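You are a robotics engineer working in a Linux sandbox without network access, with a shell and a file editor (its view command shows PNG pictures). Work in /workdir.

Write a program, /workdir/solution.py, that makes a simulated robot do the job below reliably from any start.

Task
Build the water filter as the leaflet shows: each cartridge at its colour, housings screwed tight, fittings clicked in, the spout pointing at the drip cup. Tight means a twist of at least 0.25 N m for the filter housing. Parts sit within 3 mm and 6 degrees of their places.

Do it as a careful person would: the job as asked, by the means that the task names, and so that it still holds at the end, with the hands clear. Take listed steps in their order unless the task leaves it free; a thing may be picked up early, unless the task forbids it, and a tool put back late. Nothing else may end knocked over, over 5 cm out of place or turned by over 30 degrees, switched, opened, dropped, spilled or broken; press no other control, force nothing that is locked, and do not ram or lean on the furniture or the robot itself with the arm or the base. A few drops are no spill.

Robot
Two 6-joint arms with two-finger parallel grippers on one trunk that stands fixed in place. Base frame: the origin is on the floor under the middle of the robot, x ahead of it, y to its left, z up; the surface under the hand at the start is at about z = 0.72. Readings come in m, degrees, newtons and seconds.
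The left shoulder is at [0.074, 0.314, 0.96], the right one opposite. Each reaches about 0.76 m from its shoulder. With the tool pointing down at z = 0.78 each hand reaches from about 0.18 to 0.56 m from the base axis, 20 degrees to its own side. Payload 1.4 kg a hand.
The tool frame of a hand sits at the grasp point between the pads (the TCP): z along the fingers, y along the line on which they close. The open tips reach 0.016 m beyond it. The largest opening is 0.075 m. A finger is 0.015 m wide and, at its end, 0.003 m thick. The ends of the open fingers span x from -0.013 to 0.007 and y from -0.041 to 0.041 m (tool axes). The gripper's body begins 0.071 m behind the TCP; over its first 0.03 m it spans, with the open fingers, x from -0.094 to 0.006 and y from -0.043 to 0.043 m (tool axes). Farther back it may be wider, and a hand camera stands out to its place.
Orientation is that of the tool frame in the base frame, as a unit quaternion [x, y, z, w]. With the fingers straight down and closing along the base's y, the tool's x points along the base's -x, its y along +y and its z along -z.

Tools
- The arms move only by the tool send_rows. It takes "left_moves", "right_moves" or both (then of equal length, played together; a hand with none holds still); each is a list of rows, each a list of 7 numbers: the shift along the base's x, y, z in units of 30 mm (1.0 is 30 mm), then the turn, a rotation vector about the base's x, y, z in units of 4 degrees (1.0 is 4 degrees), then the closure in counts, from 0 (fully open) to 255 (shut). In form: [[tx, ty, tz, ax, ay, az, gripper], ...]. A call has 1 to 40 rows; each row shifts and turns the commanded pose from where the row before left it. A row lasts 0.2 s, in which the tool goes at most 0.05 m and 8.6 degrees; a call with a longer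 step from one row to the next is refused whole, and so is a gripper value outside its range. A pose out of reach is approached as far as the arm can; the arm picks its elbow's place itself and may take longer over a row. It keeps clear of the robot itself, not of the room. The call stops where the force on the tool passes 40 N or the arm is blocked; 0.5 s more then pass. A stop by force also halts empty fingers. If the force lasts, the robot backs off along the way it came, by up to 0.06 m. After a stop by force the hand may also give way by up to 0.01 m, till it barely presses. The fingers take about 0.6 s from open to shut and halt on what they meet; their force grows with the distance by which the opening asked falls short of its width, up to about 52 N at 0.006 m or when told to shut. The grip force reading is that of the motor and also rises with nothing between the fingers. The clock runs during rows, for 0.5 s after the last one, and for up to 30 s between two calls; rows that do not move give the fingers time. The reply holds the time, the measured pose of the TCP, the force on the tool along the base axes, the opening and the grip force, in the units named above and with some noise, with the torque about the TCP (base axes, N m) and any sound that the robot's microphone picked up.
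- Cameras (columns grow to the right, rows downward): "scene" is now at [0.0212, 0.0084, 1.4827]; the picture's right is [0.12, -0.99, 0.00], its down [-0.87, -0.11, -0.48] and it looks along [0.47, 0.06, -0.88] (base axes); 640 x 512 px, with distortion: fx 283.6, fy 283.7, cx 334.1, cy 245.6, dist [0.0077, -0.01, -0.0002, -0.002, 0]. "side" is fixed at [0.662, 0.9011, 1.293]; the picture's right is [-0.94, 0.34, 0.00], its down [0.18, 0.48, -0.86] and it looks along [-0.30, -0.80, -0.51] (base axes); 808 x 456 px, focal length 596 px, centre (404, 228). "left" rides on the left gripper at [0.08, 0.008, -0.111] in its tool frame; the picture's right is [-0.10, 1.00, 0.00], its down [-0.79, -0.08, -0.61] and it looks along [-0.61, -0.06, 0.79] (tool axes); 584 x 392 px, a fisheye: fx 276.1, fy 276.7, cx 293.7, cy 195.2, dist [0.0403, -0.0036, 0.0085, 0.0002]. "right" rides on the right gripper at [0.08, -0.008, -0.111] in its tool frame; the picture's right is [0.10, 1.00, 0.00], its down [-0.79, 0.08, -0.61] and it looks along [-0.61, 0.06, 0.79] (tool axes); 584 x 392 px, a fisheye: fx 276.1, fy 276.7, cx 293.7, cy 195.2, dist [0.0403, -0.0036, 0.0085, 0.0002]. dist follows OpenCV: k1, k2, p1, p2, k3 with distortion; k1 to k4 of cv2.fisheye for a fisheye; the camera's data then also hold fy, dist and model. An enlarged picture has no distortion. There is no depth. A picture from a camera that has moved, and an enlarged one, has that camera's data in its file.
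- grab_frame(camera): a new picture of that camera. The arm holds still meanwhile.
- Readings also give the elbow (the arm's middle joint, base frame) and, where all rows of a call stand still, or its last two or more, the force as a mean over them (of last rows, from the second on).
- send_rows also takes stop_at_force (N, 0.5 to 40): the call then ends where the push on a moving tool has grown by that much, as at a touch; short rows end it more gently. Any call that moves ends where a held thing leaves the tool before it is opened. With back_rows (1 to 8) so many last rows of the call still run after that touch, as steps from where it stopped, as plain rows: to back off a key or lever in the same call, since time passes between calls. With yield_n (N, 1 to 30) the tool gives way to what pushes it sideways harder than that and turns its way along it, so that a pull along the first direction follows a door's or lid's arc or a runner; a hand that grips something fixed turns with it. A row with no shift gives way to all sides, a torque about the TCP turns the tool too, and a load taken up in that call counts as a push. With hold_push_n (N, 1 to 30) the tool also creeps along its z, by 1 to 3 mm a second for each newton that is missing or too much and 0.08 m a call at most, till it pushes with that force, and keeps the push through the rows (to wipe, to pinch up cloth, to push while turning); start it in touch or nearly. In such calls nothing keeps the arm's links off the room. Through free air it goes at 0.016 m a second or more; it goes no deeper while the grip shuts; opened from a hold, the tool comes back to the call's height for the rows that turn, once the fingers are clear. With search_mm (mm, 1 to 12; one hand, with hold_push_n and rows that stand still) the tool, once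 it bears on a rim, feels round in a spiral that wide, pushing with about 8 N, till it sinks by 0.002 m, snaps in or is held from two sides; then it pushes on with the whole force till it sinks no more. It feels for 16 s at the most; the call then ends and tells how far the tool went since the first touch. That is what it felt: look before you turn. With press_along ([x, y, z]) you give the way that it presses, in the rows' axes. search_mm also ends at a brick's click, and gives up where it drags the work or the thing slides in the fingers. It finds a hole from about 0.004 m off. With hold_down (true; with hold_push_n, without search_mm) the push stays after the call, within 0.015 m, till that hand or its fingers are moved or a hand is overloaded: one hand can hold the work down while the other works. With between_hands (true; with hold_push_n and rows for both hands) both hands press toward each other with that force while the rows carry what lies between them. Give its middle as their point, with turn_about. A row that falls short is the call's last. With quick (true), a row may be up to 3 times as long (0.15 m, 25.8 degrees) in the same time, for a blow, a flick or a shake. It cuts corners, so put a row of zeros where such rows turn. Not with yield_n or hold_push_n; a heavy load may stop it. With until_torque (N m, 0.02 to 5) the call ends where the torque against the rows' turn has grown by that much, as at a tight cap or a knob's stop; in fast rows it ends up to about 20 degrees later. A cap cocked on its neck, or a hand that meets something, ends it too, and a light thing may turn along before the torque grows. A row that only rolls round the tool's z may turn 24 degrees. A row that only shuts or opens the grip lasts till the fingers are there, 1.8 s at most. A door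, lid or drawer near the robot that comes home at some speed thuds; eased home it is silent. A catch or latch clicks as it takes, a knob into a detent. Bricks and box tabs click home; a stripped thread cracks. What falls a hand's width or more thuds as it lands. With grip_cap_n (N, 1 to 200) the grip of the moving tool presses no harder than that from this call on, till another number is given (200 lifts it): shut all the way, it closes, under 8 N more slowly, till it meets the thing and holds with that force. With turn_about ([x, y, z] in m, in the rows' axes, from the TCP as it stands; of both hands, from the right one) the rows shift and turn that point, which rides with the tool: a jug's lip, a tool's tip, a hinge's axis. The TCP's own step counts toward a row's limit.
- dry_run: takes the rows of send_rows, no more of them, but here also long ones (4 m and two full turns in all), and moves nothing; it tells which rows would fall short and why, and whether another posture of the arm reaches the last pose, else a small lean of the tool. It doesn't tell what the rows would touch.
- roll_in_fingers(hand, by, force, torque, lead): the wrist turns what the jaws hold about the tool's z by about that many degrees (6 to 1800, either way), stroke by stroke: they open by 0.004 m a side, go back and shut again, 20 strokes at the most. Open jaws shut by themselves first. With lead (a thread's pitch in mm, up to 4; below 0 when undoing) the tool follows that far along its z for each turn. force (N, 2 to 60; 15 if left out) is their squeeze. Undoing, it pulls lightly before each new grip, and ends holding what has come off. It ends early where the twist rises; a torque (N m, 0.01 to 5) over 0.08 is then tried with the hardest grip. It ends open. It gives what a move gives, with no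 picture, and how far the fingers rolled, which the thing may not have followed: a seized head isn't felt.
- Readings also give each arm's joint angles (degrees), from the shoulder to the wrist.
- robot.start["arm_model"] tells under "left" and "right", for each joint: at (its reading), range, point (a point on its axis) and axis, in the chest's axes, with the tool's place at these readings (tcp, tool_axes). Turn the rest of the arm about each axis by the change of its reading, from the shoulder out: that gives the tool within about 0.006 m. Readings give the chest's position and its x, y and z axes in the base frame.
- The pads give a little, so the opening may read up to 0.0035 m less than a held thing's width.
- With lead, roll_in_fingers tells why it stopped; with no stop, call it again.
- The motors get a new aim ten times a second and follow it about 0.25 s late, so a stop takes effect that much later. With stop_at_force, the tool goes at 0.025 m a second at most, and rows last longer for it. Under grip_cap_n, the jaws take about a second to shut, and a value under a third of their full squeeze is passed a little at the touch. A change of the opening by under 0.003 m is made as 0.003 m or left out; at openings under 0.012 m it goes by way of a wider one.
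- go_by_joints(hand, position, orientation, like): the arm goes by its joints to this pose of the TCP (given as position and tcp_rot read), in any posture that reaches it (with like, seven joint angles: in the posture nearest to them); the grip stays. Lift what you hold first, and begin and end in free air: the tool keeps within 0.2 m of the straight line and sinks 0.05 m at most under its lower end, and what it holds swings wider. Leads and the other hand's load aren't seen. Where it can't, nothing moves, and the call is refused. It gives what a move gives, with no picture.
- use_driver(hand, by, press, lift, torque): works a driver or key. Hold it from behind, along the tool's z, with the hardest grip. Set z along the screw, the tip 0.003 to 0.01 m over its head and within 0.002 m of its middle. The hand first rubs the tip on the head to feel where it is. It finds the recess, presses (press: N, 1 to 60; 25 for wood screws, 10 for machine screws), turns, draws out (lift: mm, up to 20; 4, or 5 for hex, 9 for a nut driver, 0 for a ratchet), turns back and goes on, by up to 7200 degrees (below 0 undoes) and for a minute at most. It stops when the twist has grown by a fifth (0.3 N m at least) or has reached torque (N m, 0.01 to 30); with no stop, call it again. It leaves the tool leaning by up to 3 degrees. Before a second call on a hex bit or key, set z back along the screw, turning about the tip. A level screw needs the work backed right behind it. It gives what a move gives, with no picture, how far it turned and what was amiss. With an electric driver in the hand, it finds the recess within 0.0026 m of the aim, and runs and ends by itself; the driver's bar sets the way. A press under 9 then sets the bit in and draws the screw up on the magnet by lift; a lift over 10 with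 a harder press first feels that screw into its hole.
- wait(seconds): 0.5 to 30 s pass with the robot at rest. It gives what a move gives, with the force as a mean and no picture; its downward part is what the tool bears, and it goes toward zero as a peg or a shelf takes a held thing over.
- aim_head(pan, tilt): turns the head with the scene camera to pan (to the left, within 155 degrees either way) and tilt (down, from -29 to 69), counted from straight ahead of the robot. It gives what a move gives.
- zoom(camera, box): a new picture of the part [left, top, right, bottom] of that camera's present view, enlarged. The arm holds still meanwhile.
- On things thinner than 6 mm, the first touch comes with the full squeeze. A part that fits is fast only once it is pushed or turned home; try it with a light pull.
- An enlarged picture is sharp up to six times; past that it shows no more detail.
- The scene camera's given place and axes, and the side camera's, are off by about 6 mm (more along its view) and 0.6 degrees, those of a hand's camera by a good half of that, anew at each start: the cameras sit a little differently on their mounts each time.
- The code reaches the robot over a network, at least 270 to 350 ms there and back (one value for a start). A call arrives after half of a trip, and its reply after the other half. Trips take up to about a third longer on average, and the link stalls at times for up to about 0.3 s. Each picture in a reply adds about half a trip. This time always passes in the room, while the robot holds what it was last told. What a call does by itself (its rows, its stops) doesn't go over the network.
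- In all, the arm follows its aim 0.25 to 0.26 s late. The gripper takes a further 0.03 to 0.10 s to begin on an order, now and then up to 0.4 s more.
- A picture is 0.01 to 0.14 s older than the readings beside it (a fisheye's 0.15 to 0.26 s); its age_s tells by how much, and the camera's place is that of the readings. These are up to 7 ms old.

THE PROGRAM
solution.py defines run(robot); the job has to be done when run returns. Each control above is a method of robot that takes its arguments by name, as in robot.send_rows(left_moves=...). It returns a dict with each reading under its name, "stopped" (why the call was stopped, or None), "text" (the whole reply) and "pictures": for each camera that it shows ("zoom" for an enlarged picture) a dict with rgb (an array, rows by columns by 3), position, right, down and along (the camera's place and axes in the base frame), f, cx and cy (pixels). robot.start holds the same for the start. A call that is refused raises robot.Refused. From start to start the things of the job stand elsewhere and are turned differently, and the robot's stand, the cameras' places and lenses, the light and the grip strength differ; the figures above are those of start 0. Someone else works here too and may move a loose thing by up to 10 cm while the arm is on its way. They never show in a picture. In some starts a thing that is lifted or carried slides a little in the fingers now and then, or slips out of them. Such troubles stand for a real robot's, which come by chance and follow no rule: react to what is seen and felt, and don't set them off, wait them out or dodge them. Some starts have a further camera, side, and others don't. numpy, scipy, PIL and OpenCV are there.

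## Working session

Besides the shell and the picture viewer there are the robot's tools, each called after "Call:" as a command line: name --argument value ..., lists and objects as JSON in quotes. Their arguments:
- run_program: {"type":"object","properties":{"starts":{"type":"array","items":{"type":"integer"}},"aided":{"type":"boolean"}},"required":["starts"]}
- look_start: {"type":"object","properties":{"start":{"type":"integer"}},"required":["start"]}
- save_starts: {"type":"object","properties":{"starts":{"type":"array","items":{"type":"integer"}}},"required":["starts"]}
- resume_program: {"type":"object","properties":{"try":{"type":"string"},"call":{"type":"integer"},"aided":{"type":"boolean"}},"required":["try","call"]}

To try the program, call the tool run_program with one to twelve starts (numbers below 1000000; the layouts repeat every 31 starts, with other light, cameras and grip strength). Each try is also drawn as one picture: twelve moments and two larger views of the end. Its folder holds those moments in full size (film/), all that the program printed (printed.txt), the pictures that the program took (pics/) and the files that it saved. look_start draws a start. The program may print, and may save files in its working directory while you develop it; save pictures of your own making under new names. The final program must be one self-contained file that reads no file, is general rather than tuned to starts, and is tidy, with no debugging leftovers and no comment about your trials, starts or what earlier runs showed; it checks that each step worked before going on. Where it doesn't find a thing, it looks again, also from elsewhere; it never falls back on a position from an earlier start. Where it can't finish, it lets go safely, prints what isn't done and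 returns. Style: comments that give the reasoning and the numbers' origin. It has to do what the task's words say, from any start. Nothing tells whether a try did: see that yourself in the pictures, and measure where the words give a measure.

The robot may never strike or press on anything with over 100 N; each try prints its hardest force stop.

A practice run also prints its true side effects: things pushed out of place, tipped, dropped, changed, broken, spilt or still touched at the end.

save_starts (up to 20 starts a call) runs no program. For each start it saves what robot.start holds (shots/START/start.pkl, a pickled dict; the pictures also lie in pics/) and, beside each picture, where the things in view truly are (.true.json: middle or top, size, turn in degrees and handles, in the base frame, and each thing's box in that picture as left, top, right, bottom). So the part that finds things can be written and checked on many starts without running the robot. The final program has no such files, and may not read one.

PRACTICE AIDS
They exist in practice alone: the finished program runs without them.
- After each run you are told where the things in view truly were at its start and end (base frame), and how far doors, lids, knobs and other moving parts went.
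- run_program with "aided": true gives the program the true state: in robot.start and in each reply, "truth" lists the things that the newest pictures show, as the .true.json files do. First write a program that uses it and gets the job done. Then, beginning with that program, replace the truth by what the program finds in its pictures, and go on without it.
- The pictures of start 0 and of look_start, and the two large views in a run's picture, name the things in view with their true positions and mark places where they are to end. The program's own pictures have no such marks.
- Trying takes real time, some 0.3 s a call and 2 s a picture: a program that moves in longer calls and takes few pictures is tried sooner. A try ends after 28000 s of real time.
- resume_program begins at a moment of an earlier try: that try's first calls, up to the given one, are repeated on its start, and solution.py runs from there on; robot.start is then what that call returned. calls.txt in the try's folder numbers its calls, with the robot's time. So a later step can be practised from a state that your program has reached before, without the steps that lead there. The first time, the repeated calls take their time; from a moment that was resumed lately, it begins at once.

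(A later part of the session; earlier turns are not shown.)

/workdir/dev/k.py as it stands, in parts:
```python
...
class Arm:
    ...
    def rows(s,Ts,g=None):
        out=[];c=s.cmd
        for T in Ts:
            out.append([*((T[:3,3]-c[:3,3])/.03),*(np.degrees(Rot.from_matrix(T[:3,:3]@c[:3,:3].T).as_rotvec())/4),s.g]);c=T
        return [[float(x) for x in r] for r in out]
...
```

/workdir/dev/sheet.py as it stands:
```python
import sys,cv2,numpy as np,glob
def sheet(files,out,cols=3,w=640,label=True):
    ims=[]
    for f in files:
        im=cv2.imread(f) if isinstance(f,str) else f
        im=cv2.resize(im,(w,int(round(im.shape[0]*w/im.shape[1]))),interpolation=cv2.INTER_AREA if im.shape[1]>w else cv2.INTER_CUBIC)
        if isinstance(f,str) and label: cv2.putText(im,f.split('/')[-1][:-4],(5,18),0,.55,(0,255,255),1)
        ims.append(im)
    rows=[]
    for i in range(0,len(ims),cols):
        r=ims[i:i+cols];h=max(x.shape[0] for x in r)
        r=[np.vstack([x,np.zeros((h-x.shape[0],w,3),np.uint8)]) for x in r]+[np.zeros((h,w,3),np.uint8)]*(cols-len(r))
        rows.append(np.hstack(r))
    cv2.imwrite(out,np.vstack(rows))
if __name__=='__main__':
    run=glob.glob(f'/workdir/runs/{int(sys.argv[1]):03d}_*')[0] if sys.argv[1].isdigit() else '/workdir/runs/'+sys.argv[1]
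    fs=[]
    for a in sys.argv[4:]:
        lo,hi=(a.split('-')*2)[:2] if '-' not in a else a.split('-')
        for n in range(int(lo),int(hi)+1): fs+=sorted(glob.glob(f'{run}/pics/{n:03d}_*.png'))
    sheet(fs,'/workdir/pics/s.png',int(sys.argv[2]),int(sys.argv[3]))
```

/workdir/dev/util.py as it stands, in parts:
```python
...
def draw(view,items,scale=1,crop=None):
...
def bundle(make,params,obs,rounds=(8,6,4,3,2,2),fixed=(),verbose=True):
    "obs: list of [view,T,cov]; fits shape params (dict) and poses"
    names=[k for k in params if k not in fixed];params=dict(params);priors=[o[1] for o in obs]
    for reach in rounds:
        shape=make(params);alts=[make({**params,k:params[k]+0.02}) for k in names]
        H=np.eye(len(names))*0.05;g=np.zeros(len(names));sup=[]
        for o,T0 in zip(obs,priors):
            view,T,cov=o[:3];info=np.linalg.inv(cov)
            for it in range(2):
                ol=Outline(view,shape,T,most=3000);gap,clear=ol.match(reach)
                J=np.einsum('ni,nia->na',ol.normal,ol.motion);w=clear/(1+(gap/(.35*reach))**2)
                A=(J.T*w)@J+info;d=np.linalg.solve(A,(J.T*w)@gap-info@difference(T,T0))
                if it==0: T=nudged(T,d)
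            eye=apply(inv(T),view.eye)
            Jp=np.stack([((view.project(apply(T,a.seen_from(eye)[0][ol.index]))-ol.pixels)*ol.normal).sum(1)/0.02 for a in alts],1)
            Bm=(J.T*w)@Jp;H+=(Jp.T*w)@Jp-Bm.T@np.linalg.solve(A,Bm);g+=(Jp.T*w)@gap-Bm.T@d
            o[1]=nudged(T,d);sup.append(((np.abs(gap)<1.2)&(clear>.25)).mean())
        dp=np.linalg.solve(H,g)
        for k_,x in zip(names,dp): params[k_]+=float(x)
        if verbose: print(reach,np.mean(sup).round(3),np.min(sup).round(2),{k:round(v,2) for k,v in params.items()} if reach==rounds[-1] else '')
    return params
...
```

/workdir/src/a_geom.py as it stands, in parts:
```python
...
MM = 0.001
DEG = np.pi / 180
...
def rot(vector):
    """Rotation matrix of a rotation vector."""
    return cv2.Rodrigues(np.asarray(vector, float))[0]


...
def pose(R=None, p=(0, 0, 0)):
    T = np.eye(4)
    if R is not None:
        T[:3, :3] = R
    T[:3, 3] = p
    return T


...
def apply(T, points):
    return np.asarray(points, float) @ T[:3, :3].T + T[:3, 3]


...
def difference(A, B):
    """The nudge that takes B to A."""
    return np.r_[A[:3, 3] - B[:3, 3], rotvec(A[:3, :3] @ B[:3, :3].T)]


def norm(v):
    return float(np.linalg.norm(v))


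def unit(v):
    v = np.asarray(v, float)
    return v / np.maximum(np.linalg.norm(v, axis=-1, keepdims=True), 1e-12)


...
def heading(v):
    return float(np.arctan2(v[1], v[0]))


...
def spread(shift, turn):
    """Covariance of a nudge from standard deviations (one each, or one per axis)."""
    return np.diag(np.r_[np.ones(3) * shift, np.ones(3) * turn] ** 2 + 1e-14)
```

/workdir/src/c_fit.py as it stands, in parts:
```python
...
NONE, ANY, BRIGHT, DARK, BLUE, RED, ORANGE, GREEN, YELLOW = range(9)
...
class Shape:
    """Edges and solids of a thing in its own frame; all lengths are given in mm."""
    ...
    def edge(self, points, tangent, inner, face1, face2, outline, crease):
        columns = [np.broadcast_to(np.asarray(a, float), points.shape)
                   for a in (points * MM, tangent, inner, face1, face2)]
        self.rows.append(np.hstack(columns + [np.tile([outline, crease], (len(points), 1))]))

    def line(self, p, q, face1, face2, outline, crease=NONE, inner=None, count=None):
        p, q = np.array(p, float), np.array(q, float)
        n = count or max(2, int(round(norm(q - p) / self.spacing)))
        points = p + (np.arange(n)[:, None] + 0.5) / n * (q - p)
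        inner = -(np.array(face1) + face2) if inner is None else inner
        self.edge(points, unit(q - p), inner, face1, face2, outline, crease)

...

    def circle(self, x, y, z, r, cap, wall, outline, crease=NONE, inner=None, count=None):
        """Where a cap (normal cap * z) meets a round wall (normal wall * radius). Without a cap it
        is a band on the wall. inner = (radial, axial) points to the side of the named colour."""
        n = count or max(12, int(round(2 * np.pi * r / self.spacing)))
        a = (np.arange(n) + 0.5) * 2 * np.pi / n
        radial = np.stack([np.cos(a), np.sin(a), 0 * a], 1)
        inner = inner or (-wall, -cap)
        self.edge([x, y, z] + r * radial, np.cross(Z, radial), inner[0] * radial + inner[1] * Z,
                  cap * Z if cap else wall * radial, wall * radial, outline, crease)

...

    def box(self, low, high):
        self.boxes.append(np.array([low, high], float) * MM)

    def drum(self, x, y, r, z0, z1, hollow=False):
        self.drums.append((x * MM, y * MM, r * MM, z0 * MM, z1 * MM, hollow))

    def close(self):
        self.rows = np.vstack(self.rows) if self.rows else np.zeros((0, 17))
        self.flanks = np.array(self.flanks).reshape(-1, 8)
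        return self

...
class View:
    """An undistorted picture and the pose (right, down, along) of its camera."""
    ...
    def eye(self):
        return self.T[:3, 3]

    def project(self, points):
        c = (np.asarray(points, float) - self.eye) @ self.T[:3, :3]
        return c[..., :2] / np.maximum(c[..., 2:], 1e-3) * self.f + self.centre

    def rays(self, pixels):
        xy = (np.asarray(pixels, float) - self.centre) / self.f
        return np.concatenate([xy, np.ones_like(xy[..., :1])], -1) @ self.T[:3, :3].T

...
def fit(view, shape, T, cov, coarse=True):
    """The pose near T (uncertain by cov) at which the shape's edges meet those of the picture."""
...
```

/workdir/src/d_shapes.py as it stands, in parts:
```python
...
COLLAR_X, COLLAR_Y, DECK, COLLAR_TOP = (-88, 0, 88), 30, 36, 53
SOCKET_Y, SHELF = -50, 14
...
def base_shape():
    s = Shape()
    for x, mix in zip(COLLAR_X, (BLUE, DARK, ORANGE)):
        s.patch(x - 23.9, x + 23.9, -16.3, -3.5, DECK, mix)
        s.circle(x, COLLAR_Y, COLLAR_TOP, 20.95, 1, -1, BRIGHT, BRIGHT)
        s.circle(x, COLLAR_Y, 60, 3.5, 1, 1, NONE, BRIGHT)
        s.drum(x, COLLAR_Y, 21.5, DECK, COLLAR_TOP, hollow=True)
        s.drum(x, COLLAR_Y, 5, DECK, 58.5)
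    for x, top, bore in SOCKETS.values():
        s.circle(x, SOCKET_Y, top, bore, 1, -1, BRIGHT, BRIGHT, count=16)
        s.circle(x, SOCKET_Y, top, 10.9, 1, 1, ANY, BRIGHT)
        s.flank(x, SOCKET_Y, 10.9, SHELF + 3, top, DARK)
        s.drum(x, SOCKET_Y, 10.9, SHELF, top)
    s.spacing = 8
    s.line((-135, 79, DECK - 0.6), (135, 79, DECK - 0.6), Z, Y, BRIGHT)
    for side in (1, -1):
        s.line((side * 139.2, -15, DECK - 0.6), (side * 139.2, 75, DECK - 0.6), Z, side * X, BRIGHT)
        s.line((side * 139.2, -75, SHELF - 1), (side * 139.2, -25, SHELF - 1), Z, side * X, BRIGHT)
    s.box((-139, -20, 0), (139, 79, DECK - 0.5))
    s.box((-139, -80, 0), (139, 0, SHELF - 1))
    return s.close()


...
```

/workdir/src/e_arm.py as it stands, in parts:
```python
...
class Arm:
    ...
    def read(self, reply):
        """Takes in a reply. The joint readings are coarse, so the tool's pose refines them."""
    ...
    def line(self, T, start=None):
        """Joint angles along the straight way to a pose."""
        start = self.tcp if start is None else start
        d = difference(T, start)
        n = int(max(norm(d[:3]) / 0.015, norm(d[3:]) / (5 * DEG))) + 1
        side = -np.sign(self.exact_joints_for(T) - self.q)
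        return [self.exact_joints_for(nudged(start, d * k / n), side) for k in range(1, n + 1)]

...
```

View /workdir/pics/s.png

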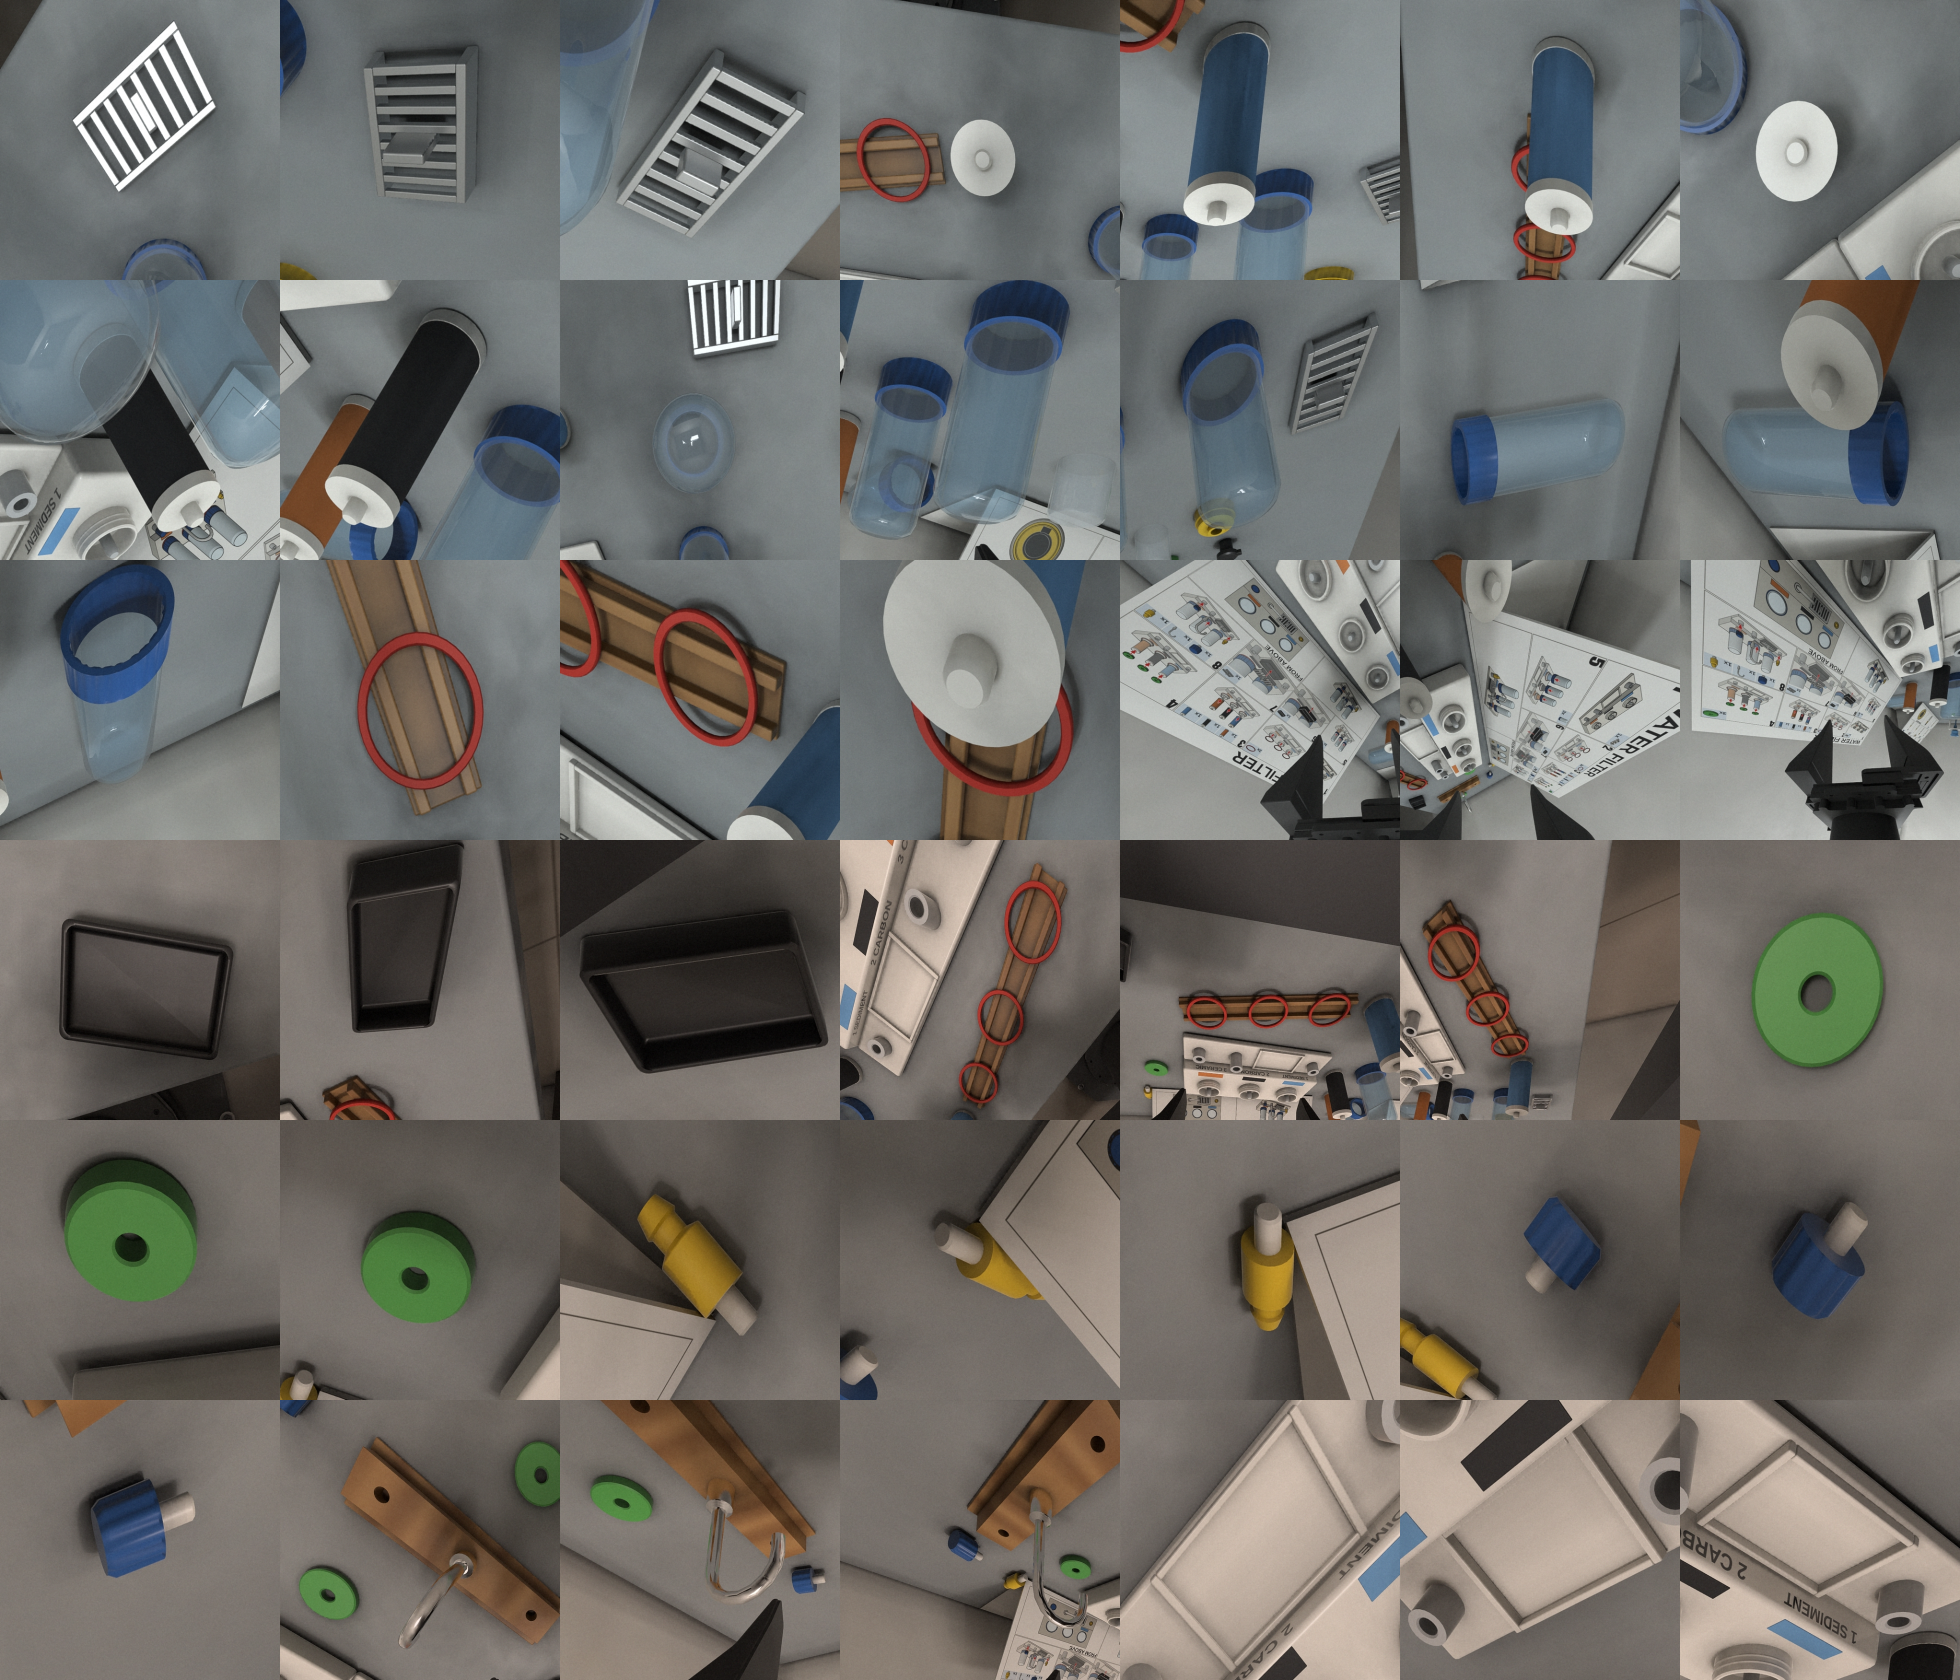

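```bash
cd /workdir && cat >> dev/util.py <<'E'
def V(d): 
    v=View(d['pic'],d['T']);return v
def ortho(view,o,u,w,ur,wr,px=600,step=10,gain=1.3):
    "picture of plane o+a*u+b*w (mm ranges), b upward"
    s=px/max(ur[1]-ur[0],wr[1]-wr[0]);a=ur[0]+(np.arange(px)+.5)/s;b=wr[1]-(np.arange(px)+.5)/s
    P=np.asarray(o)+(a[None,:,None]*np.asarray(u)+b[:,None,None]*np.asarray(w))*MM
    im=cv2.remap(view.rgb[...,::-1].copy(),view.project(P).astype(np.float32),None,cv2.INTER_CUBIC)
    im=(255*(im/255.)**(1/gain)).astype(np.uint8);g=im.copy()
    for k in range(int(np.ceil(ur[0]/step)),int(ur[1]//step)+1):
        x=int(round((k*step-ur[0])*s-.5));cv2.line(g,(x,0),(x,px),(255,255,0),1);cv2.putText(im,str(k*step),(x-8,px-4),0,.36,(0,255,255),1);cv2.putText(g,str(k*step),(x-8,px-4),0,.36,(0,255,255),1)
    for k in range(int(np.ceil(wr[0]/step)),int(wr[1]//step)+1):
        y=int(round((wr[1]-k*step)*s-.5));cv2.line(g,(0,y),(px,y),(255,255,0),1);cv2.putText(im,str(k*step),(1,y+4),0,.36,(0,255,255),1);cv2.putText(g,str(k*step),(1,y+4),0,.36,(0,255,255),1)
    return cv2.addWeighted(im,.65,g,.35,0)
def side(view,o,axis,*a,**k):
    axis=unit(axis);u=unit(np.cross(axis,view.eye-o));return ortho(view,o,u,axis,*a,**k)
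def flat(view,o,yaw,*a,**k): R=rot(Z*yaw*DEG);return ortho(view,o,R[:,0],R[:,1],*a,**k)
def tri(views,pix):
    A=np.zeros((3,3));b=np.zeros(3)
    for v,p in zip(views,pix): d=unit(v.rays(p));M=np.eye(3)-np.outer(d,d);A+=M;b+=M@v.eye
    return np.linalg.solve(A,b)
def closeups():
    L=pickle.load(open('/workdir/runs/012_start0/log.pkl','rb'));C={}
    for d in L['close']: v=V(d);v.doubt=d['doubt'];C.setdefault(d['name'],[]).append(v)
    return L,C
E
cat > /tmp/a.py <<'E'
import sys;sys.path[:0]=['/workdir/dev']
from util import *
L,C=closeups();S=584/280
ims=[]
ims.append(side(C['sed'][1],np.array([.304,.233,.72]),Z,(-65,65),(-8,122)))
ims.append(side(C['hstand'][1],np.array([.355,.361,.72]),Z,(-75,75),(-10,140)))
a=rot(Z*-4*DEG)@-Y;ims.append(side(C['hlie'][0],np.array([.663,.407,.749])-a*.065,a,(-75,75),(-10,140)))
a=rot(Z*82*DEG)@-Y;ims.append(side(C['nipple'][0],np.array([.606,-.161,.73])-a*.026,a,(-32,32),(-6,58),step=5))
k=tri(C['knob'],np.array([[1562-1400,1240-1120],[1818-1680,1275-1120],[130,128]])*S);print(k)
ims.append(flat(C['knob'][0],np.r_[k[:2],.734],0,(-30,30),(-30,30),step=5))
c=tri(C['spout'],np.array([[462-280,162],[720-560,100],[1042-840,115]])*S);t=tri(C['spout'],np.array([[407-280,240],[778-560,135],[1083-840,190]])*S);print(c,t)
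d=unit((t-c)*[1,1,0]);print(heading(d)/DEG)
ims.append(ortho(C['spout'][1],np.r_[c[:2],.72],d,Z,(-35,125),(0,160)))
sheet(ims,'pics/s.png',3,600)
E
python3 /tmp/a.py
```

```text
[ 0.576 -0.246  0.735]
[ 0.422 -0.228  0.759] [ 0.423 -0.169  0.813]
89.62056397902991
```

View /workdir/pics/s.png

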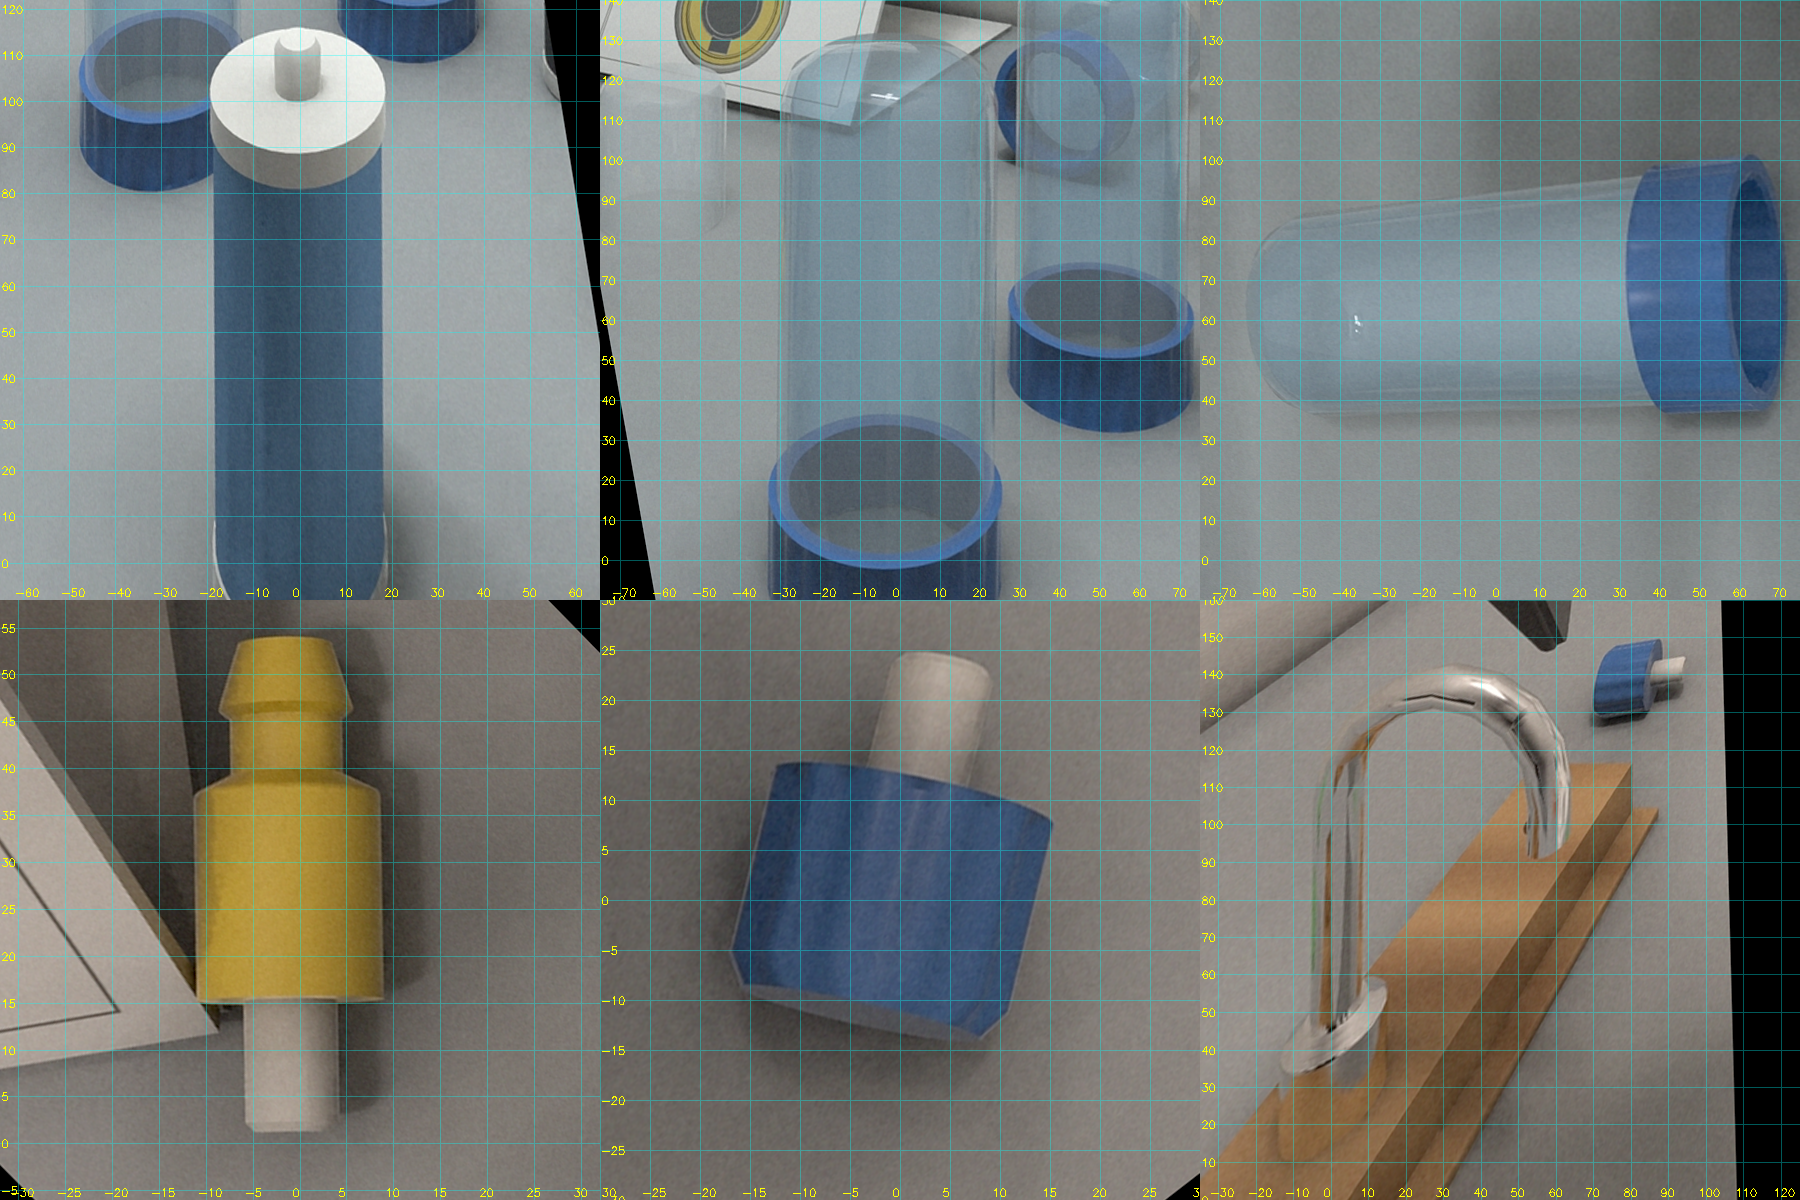

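```bash
cd /workdir && cat > /tmp/a.py <<'E'
import sys;sys.path[:0]=['/workdir/dev']
from util import *
L,C=closeups();S=584/280;B=L['base'];by=heading(B[:3,0])/DEG
ims=[]
ims.append(flat(C['grid'][0],[.282,.417,.732],81,(-45,45),(-45,45),step=5,gain=1))
ims.append(flat(C['grid'][2],[.282,.417,.732],81,(-45,45),(-45,45),step=5))
ims.append(flat(C['cup'][0],[.264,-.138,.74],-113,(-50,50),(-50,50),step=5,gain=1.8))
ims.append(flat(C['ring'][0],[.312,.158,.732],-81,(-50,50),(-50,50),step=5))
ims.append(flat(C['spout'][0],[.422,-.228,.743],0,(-110,110),(-110,110)))
ims.append(flat(C['frame'][0],apply(B,[-.0375,-.05,.018]),by,(-55,55),(-55,55),step=5,gain=1))
sheet(ims,'pics/s.png',3,600)
E
python3 /tmp/a.py
```

```text
(no output)
```

View /workdir/pics/s.png

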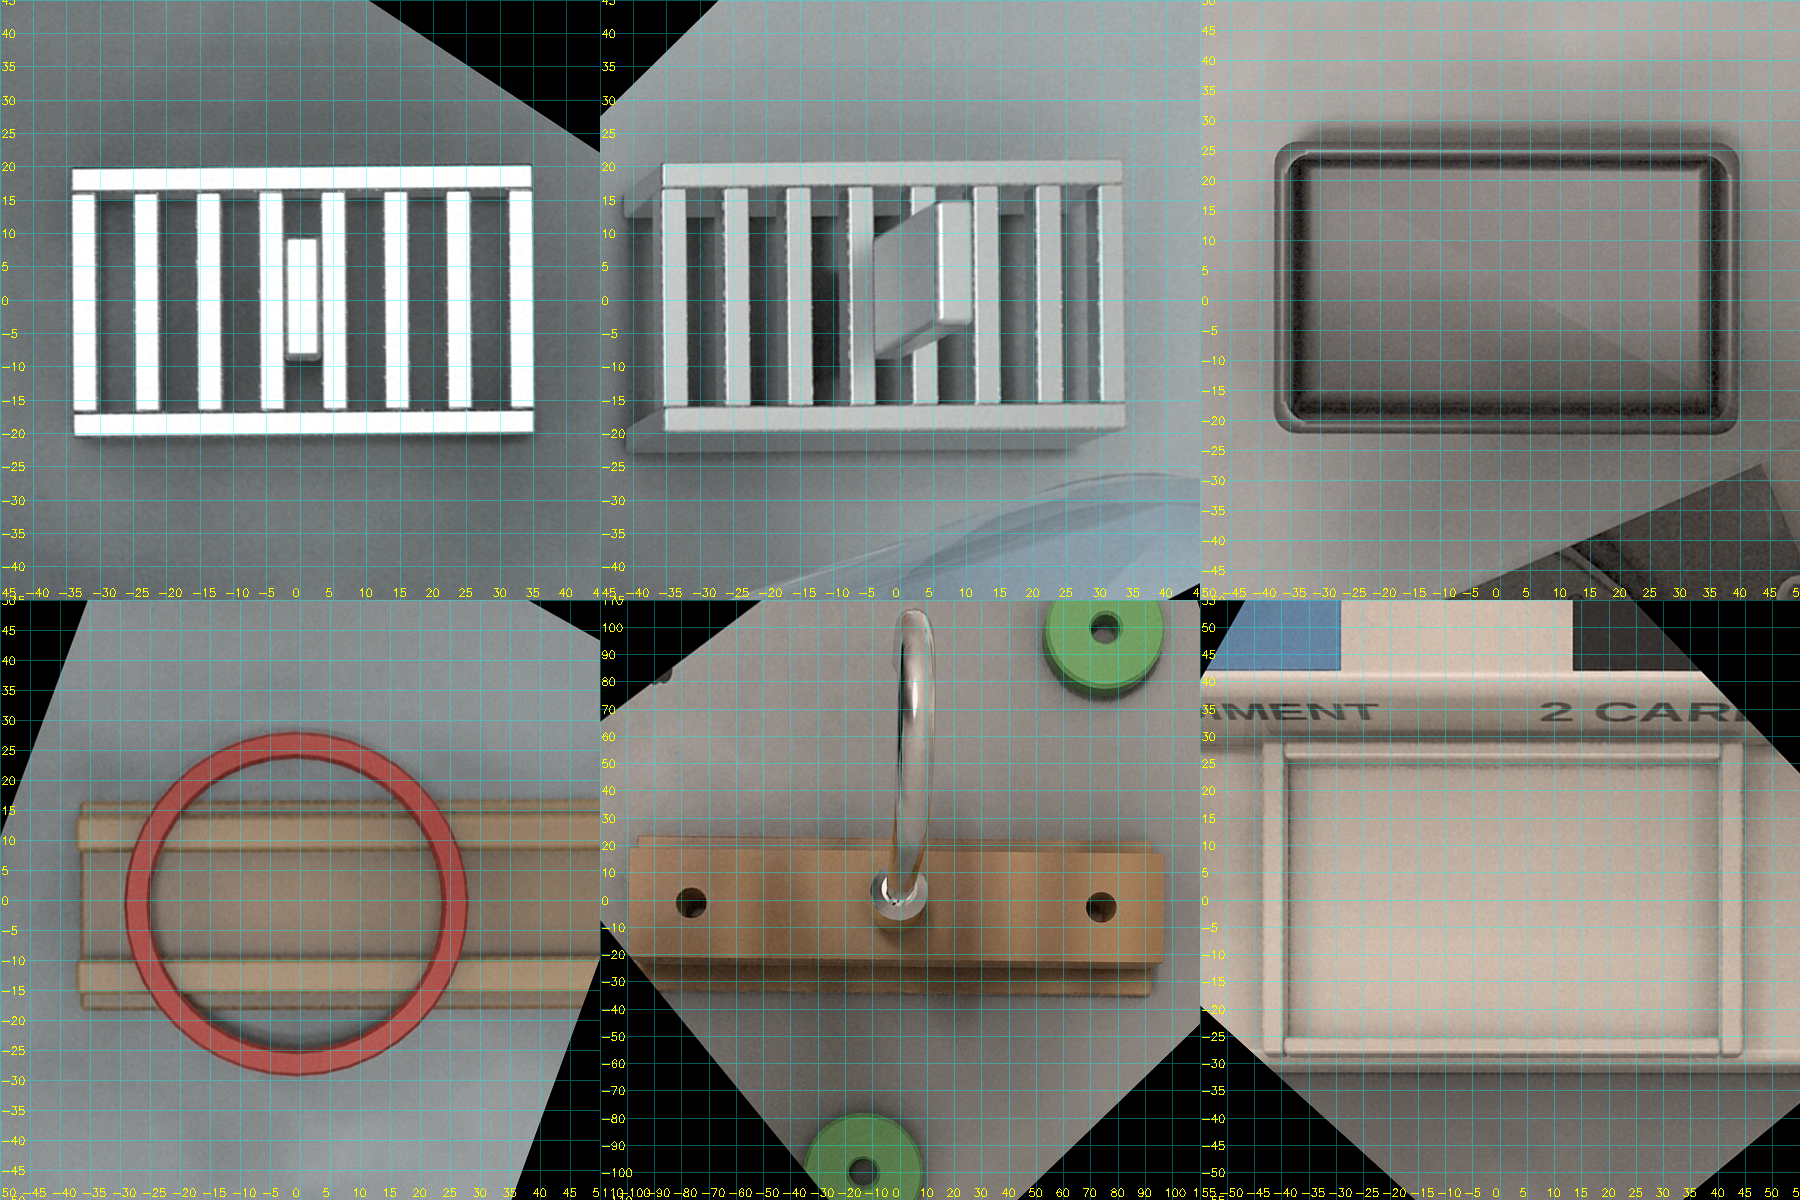

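```bash
cd /workdir && python3 - <<'E'
p='src/c_fit.py';t=open(p).read()
a=t.index('    def circle(');b=t.index('    def box(')
t=t[:a]+'''    def rim(self, r, z, face1, face2, outline, crease, inner, at=(0, 0)):
        """A circle between two faces; their normals and the inner side are (radial, axial) pairs."""
        n = max(16, int(round(2 * np.pi * r / self.spacing)))
        a = (np.arange(n) + 0.5) * 2 * np.pi / n
        radial = np.stack([np.cos(a), np.sin(a), 0 * a], 1)
        face1, face2, inner = (v[0] * radial + v[1] * Z for v in (face1, face2, inner))
        self.edge([*at, z] + r * radial, np.cross(Z, radial), inner, face1, face2, outline, crease)

    def top_rim(self, r, z, wall, outline, crease, at=(0, 0)):
        """The rim of a top face, outer (wall 1) or inner (wall -1); the mixes are those of the top."""
        self.rim(r, z, (0, 1), (wall, 0), outline, crease, (-wall, 0), at)

    def band(self, r, z, mix, toward):
        """A change of colour round a wall; the mix lies above (toward 1) or below (-1) it."""
        self.rim(r, z, (1, 0), (1, 0), NONE, mix, (0, toward))

    def flank(self, p, q, r0, r1, mix):
        """A round wall between two points of its axis."""
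        p, q = np.array(p, float), np.array(q, float)
        n = max(2, int(round(norm(q - p) / self.spacing)))
        for s in (np.arange(n) + 0.5) / n:
            self.flanks.append([*(p + s * (q - p)) * MM, *unit(q - p), (r0 + s * (r1 - r0)) * MM, mix])

    def lathe(self, mix, *profile):
        """The outline of a turned profile of (r, z) points that has the material on its left."""
        points = np.array(profile, float)
        normals = unit(np.diff(points, axis=0))[:, ::-1] * [1, -1]
        for (r, z), before, after in zip(points[1:], normals, normals[1:]):
            if before[0] * after[1] > before[1] * after[0]:
                self.rim(r, z, before, after, mix, NONE, -(before + after))
        for (r0, z0), (r1, z1), normal in zip(points, points[1:], normals):
            if normal[0] > 0.9 and z1 - z0 > 2:
                self.flank((0, 0, z0), (0, 0, z1), r0, r1, mix)

    def outline_box(self, x, y, z0, z1, mix, corner=0.0):
        """The outline of an upright box with half widths x and y, leaving out its round corners."""
        for s in (1, -1):
            for z, cap in ((z0, -Z), (z1, Z)):
                self.line((corner - x, s * y, z), (x - corner, s * y, z), cap, s * Y, mix)
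                self.line((s * x, corner - y, z), (s * x, y - corner, z), cap, s * X, mix)
            for t in (1, -1):
                u, v = s * (x - 0.3 * corner), t * (y - 0.3 * corner)
                self.line((u, v, z0), (u, v, z1), s * X, t * Y, mix)

'''+t[b:]
t=t.replace("def line(self, p, q, face1, face2, outline, crease=NONE, inner=None, count=None):","def line(self, p, q, face1, face2, outline, crease=NONE, inner=None):").replace("n = count or max(2, int(round(norm(q - p) / self.spacing)))","n = max(2, int(round(norm(q - p) / self.spacing)))")
open(p,'w').write(t)
p='src/d_shapes.py';t=open(p).read()
t=t.replace("s.circle(x, COLLAR_Y, COLLAR_TOP, 20.95, 1, -1, BRIGHT, BRIGHT)","s.top_rim(20.95, COLLAR_TOP, -1, BRIGHT, BRIGHT, (x, COLLAR_Y))").replace("s.circle(x, COLLAR_Y, 60, 3.5, 1, 1, NONE, BRIGHT)","s.top_rim(3.5, 60, 1, NONE, BRIGHT, (x, COLLAR_Y))")
t=t.replace("s.circle(x, SOCKET_Y, top, bore, 1, -1, BRIGHT, BRIGHT, count=16)","s.top_rim(bore, top, -1, BRIGHT, BRIGHT, (x, SOCKET_Y))").replace("s.circle(x, SOCKET_Y, top, 10.9, 1, 1, ANY, BRIGHT)","s.top_rim(10.9, top, 1, ANY, BRIGHT, (x, SOCKET_Y))").replace("s.flank(x, SOCKET_Y, 10.9, SHELF + 3, top, DARK)","s.flank((x, SOCKET_Y, SHELF + 3), (x, SOCKET_Y, top), 10.9, 10.9, DARK)")
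open(p,'w').write(t)
p='dev/util.py';t=open(p).read()
t=t.replace("shape=make(params);alts=[make({**params,k:params[k]+0.02}) for k in names]","""shape=make(params);alts=[];eps=[]
        for k in names:
            for e in (.02,-.02):
                a=make({**params,k:params[k]+e})
                if a.rows.shape==shape.rows.shape and a.flanks.shape==shape.flanks.shape: break
            alts.append(a);eps.append(e)""").replace(".sum(1)/0.02 for a in alts]",".sum(1)/e for a,e in zip(alts,eps)]")
open(p,'w').write(t)
E
cat > dev/shapes1.py <<'E'
import sys;sys.path[:0]=['/workdir/dev']
from util import *
from types import SimpleNamespace as NS
def ring(p):
    p=NS(**p);s=Shape(2.5);c=p.c;s.lathe(RED,(p.ri,4-c),(p.ri,c),(p.ri+c,0),(p.ro-c,0),(p.ro,c),(p.ro,4-c),(p.ro-c,4),(p.ri+c,4),(p.ri,4-c),(p.ri,c));return s.close()
def disc(p):
    p=NS(**p);s=Shape(2);c=p.c;s.lathe(GREEN,(0,0),(p.r-c,0),(p.r,c),(p.r,p.h-c),(p.r-c,p.h),(0,p.h));s.top_rim(p.ri,p.h-.5,-1,BRIGHT,BRIGHT);s.drum(0,0,p.r,0,p.h-1,True);return s.close()
def cart(mix):
  def f(p):
    p=NS(**p);s=Shape(2.5)
    s.flank((0,0,p.b),(0,0,p.t0),p.r,p.r,mix);s.band(p.r,p.b,mix,1);s.band(p.rc,p.t0,mix,-1);s.top_rim(p.rc,p.t,1,BRIGHT,BRIGHT)
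    s.rim(p.rc,0,(0,-1),(1,0),BRIGHT,NONE,(-1,1));s.flank((0,0,p.t+1),(0,0,p.top-2),p.rp,p.rp,ANY);s.top_rim(p.rt,p.top,1,NONE,BRIGHT)
    s.drum(0,0,p.r,0,p.t);s.drum(0,0,p.rc,p.t0,p.t);s.drum(0,0,p.rp-1,p.t,p.top);return s.close()
  return f
def housing(p):
    p=NS(**p);s=Shape(3)
    s.lathe(BLUE,(p.ri,0),(p.ro,0),(p.ro,p.h),(p.rb,p.h));s.lathe(BLUE,(p.rb,p.h+2),(p.rb,p.z1));s.lathe(BLUE,(p.rb,p.z1),(p.r2,p.z2),(p.r3,p.top),(0,p.top))
    s.rim(p.ri,0,(0,-1),(-1,0),NONE,BRIGHT,(1,0));s.top_rim(p.ro,p.h,1,NONE,BRIGHT);s.top_rim(p.ri2,p.h,-1,BLUE,BLUE)
    s.drum(0,0,p.ro-1,0,p.h,True);return s.close()
def stem(s,p):
    s.lathe(ANY,(0,p.s0),(p.rs-1,p.s0),(p.rs,p.s0+1),(p.rs,-.5));s.drum(0,0,p.rs-.5,p.s0+.5,0)
def nipple(p):
    p=NS(**p);s=Shape(1.5);stem(s,p)
    s.lathe(YELLOW,(5,0),(p.r,0),(p.r,p.h),(p.rn,p.h2),(p.rn,p.h3),(p.rb,p.h3+.01),(p.rt,p.top),(0,p.top));s.drum(0,0,p.r,0,p.h);s.drum(0,0,p.rn,0,p.top-3);return s.close()
def knob(p):
    p=NS(**p);s=Shape(1.5);stem(s,p)
    s.lathe(BLUE,(5,0),(p.r,0),(p.r,p.h),(p.rt,p.top),(0,p.top));s.drum(0,0,p.r,0,p.h);s.drum(0,0,p.rt,0,p.top);return s.close()
def cup(p):
    p=NS(**p);s=Shape(3);s.outline_box(p.x,p.y,0,p.h,DARK,3.5)
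    for k in (1,-1):
        s.line((-33,k*p.yi,p.h),(33,k*p.yi,p.h),Z,-k*Y,NONE,BRIGHT,k*Y);s.line((k*p.xi,-19,p.h),(k*p.xi,19,p.h),Z,-k*X,NONE,BRIGHT,k*X)
    return s.close()
def grid(p):
    p=NS(**p);s=Shape(4)
    for k in (1,-1):
        s.line((-p.x,k*p.y,p.h),(p.x,k*p.y,p.h),Z,k*Y,BRIGHT,BRIGHT,-k*Y)
        for x in np.linspace(2-p.x,p.x-2,8): s.line((x+k*p.w,-16,p.h),(x+k*p.w,16,p.h),Z,k*X,BRIGHT,BRIGHT,-k*X)
        s.line((k*p.tx,-8,p.top),(k*p.tx,8,p.top),Z,k*X,NONE,BRIGHT,-k*X)
    s.box((-2.7,-9,p.h),(2.7,9,p.top-.3));return s.close()
def spout(p):
    p=NS(**p);s=Shape(2.5)
    a=np.linspace(0,np.pi,13);path=[(0,0,p.hc+2)]+[(p.R-p.R*np.cos(x),0,p.z1+p.R*np.sin(x)) for x in a]+[(2*p.R,0,p.ze)]
    for u,v in zip(path,path[1:]): s.flank(u,v,p.r,p.r,ANY)
    s.top_rim(p.rc,p.hc,1,ANY,ANY);s.flank((0,0,1),(0,0,p.hc),p.rc,p.rc,ANY);s.rim(p.rc,0,(0,-1),(1,0),ANY,NONE,(-1,1));s.drum(0,0,p.r,0,p.z1);s.drum(0,0,p.rc,0,p.hc);return s.close()
def block(p):
    p=NS(**p);s=Shape(5)
    for k in (1,-1):
        s.line((-p.x,k*p.y,p.h),(p.x,k*p.y,p.h),Z,k*Y,ANY,BRIGHT,-k*Y);s.line((k*p.x,-p.y,p.h),(k*p.x,p.y,p.h),Z,k*X,ORANGE,BRIGHT,-k*X)
        s.top_rim(p.rh,p.h,-1,BRIGHT,BRIGHT,(k*p.xh,0))
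    s.outline_box(p.x,p.yf,0,p.hf,ORANGE);s.box((-p.x,-p.y,0),(p.x,p.y,p.h));return s.close()
def lying(c,yaw,z0):
    R=rot(Z*yaw*DEG)@rot(Y*np.pi/2);return pose(R,np.array(c)-R@[0,0,z0*MM])
def up(c,yaw=0): return pose(rot(Z*yaw*DEG),c)
if __name__=='__main__':
    L,C=closeups();ims=[]
    jobs=[('ring',ring,dict(ri=24.5,ro=28.5,c=.7),up([.312,.158,.732]),(0,1),()),
     ('disc',disc,dict(r=23,h=10,c=1,ri=5.8),up([.502,-.12,.72]),(0,1,2),('r',)),
     ('sed',cart(BLUE),dict(r=18,rc=18.6,b=8,t0=95,t=103,top=115,rp=5,rt=3.8),up([.304,.233,.72]),(0,1,2),('top',)),
     ('hstand',housing,dict(ri=24.5,ri2=24.5,ro=29,h=22,rb=26.5,z1=114,r2=22,z2=125,r3=10,top=130),up([.355,.361,.72]),(0,1,2),('ro','top')),
     ('hlie',housing,dict(ri=24.5,ri2=24.5,ro=29,h=22,rb=26.5,z1=114,r2=22,z2=125,r3=10,top=130),lying([.663,.407,.749],-4,65),(0,2),('ro','top')),
     ('nipple',nipple,dict(s0=-14,rs=5,r=10,h=22,rn=6,h2=24,h3=30,rb=7,rt=5,top=38),lying([.606,-.161,.73],-8,12),(0,2),('r',)),
     ('knob',knob,dict(s0=-14,rs=5,r=14,h=19,rt=12,top=22),lying([.576,-.246,.734],-104,12),(0,1,2),()),
     ('cup',cup,dict(x=39,y=24.5,h=20,xi=36,yi=21.5),up([.264,-.138,.72],-113),(0,1,2),()),
     ('grid',grid,dict(x=35,y=20.5,h=12,w=2,tx=2.5,top=26),up([.282,.417,.72],81),(0,1,2),()),
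     ('spout',spout,dict(hc=18,rc=10,r=5.5,R=28,z1=87,ze=70),up([.422,-.228,.743],89.6),(0,1,2),()),
     ('spout',block,dict(x=98,y=20.5,h=23,rh=5.6,xh=75,yf=26,hf=4),up([.422,-.23,.72],-.6),(0,1,2),())]
    for name,make,p,T,ks,fixed in jobs:
        obs=[]
        for k in ks:
            v=C[name][k];cov=v.doubt+spread(1.2*MM,.2*DEG)
            if name in('hlie','nipple','knob'): cov=cov+spread([1.5*MM,1.5*MM,0],[0,0,4*DEG])
            if name in('cup','grid','spout'): cov=cov+spread(0,[0,0,1*DEG])
            f=fit(v,make(p),T,cov);obs.append([v,f.T,cov])
        q=bundle(make,p,obs,rounds=(6,5,4,3,3,2,2),fixed=fixed,verbose=False)
        print(name,{k:round(x,2) for k,x in q.items()},[round(fit(o[0],make(q),o[1],o[2],False).support,2) for o in obs],[(difference(o[1],T)[:3]/MM).round(1).tolist() for o in obs])
        ims+=[draw(o[0],[(make(q),o[1])],1,1.15) for o in obs]
    sheet(ims,'pics/s.png',6,320)
E
python3 dev/shapes1.py
```

```text
ring {'ri': 24.38, 'ro': 28.57, 'c': 0.85} [0.97, 0.96] [[-0.7, 0.5, -2.5], [-0.6, -0.5, -1.8]]
disc {'r': 23, 'h': 9.4, 'c': 0.68, 'ri': 5.6} [0.98, 0.93, 0.96] [[0.0, 0.1, -3.1], [2.8, 2.4, -2.6], [5.3, 0.2, -2.8]]
sed {'r': 17.93, 'rc': 18.73, 'b': 6.44, 't0': 95.71, 't': 102.81, 'top': 115, 'rp': 4.91, 'rt': 6.49} [1.0, 0.95, 0.96] [[-2.0, 0.5, 2.4], [-1.3, -1.4, 2.1], [-1.3, 2.6, 1.4]]
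hstand {'ri': 24.5, 'ri2': 24.05, 'ro': 29, 'h': 21.78, 'rb': 26.88, 'z1': 114.0, 'r2': 22.09, 'z2': 124.12, 'r3': 8.71, 'top': 130} [0.13, 0.8, 0.85] [[-0.4, 0.5, 0.1], [-3.1, 2.7, -2.1], [-1.1, 0.6, -1.5]]
hlie {'ri': 25.3, 'ri2': 24.58, 'ro': 29, 'h': 22.42, 'rb': 26.58, 'z1': 114.0, 'r2': 23.48, 'z2': 125.37, 'r3': 10.0, 'top': 130} [0.77, 0.54] [[-0.3, 0.3, -0.8], [-1.3, 0.5, -0.3]]
nipple {'s0': -14.51, 'rs': 5.08, 'r': 10, 'h': 20.87, 'rn': 5.73, 'h2': 24.0, 'h3': 31.01, 'rb': 6.94, 'rt': 4.74, 'top': 38.22} [0.65, 0.6] [[2.2, 2.0, -4.0], [2.0, 0.8, 0.7]]
knob {'s0': -14.03, 'rs': 5.06, 'r': 13.93, 'h': 18.86, 'rt': 11.64, 'top': 22.19} [0.81, 0.93, 0.79] [[0.3, -0.8, -6.4], [0.1, -0.8, 0.4], [0.8, -0.8, -0.3]]
cup {'x': 39.18, 'y': 24.55, 'h': 19.08, 'xi': 35.86, 'yi': 21.31} [0.92, 0.83, 0.74] [[1.2, -1.8, -2.3], [0.8, 1.3, -1.9], [2.3, -0.1, -1.1]]
grid {'x': 35.06, 'y': 20.32, 'h': 12.66, 'w': 1.88, 'tx': 1.51, 'top': 25.42} [1.0, 0.55, 0.96] [[0.1, 0.4, -5.3], [-0.5, 3.9, -4.8], [-1.4, 1.0, -3.5]]
spout {'hc': 17.87, 'rc': 9.95, 'r': 4.68, 'R': 28.36, 'z1': 85.19, 'ze': 70.0} [0.76, 0.69, 0.52] [[-1.2, -0.4, -0.6], [3.3, -2.1, 2.6], [1.5, -2.1, 0.7]]
spout {'x': 97.79, 'y': 19.94, 'h': 25.51, 'rh': 5.55, 'xh': 74.82, 'yf': 25.49, 'hf': 6.44} [0.79, 0.81, 0.71] [[-1.4, -0.5, -1.0], [1.1, 2.2, -1.3], [0.6, 1.4, -1.4]]
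```

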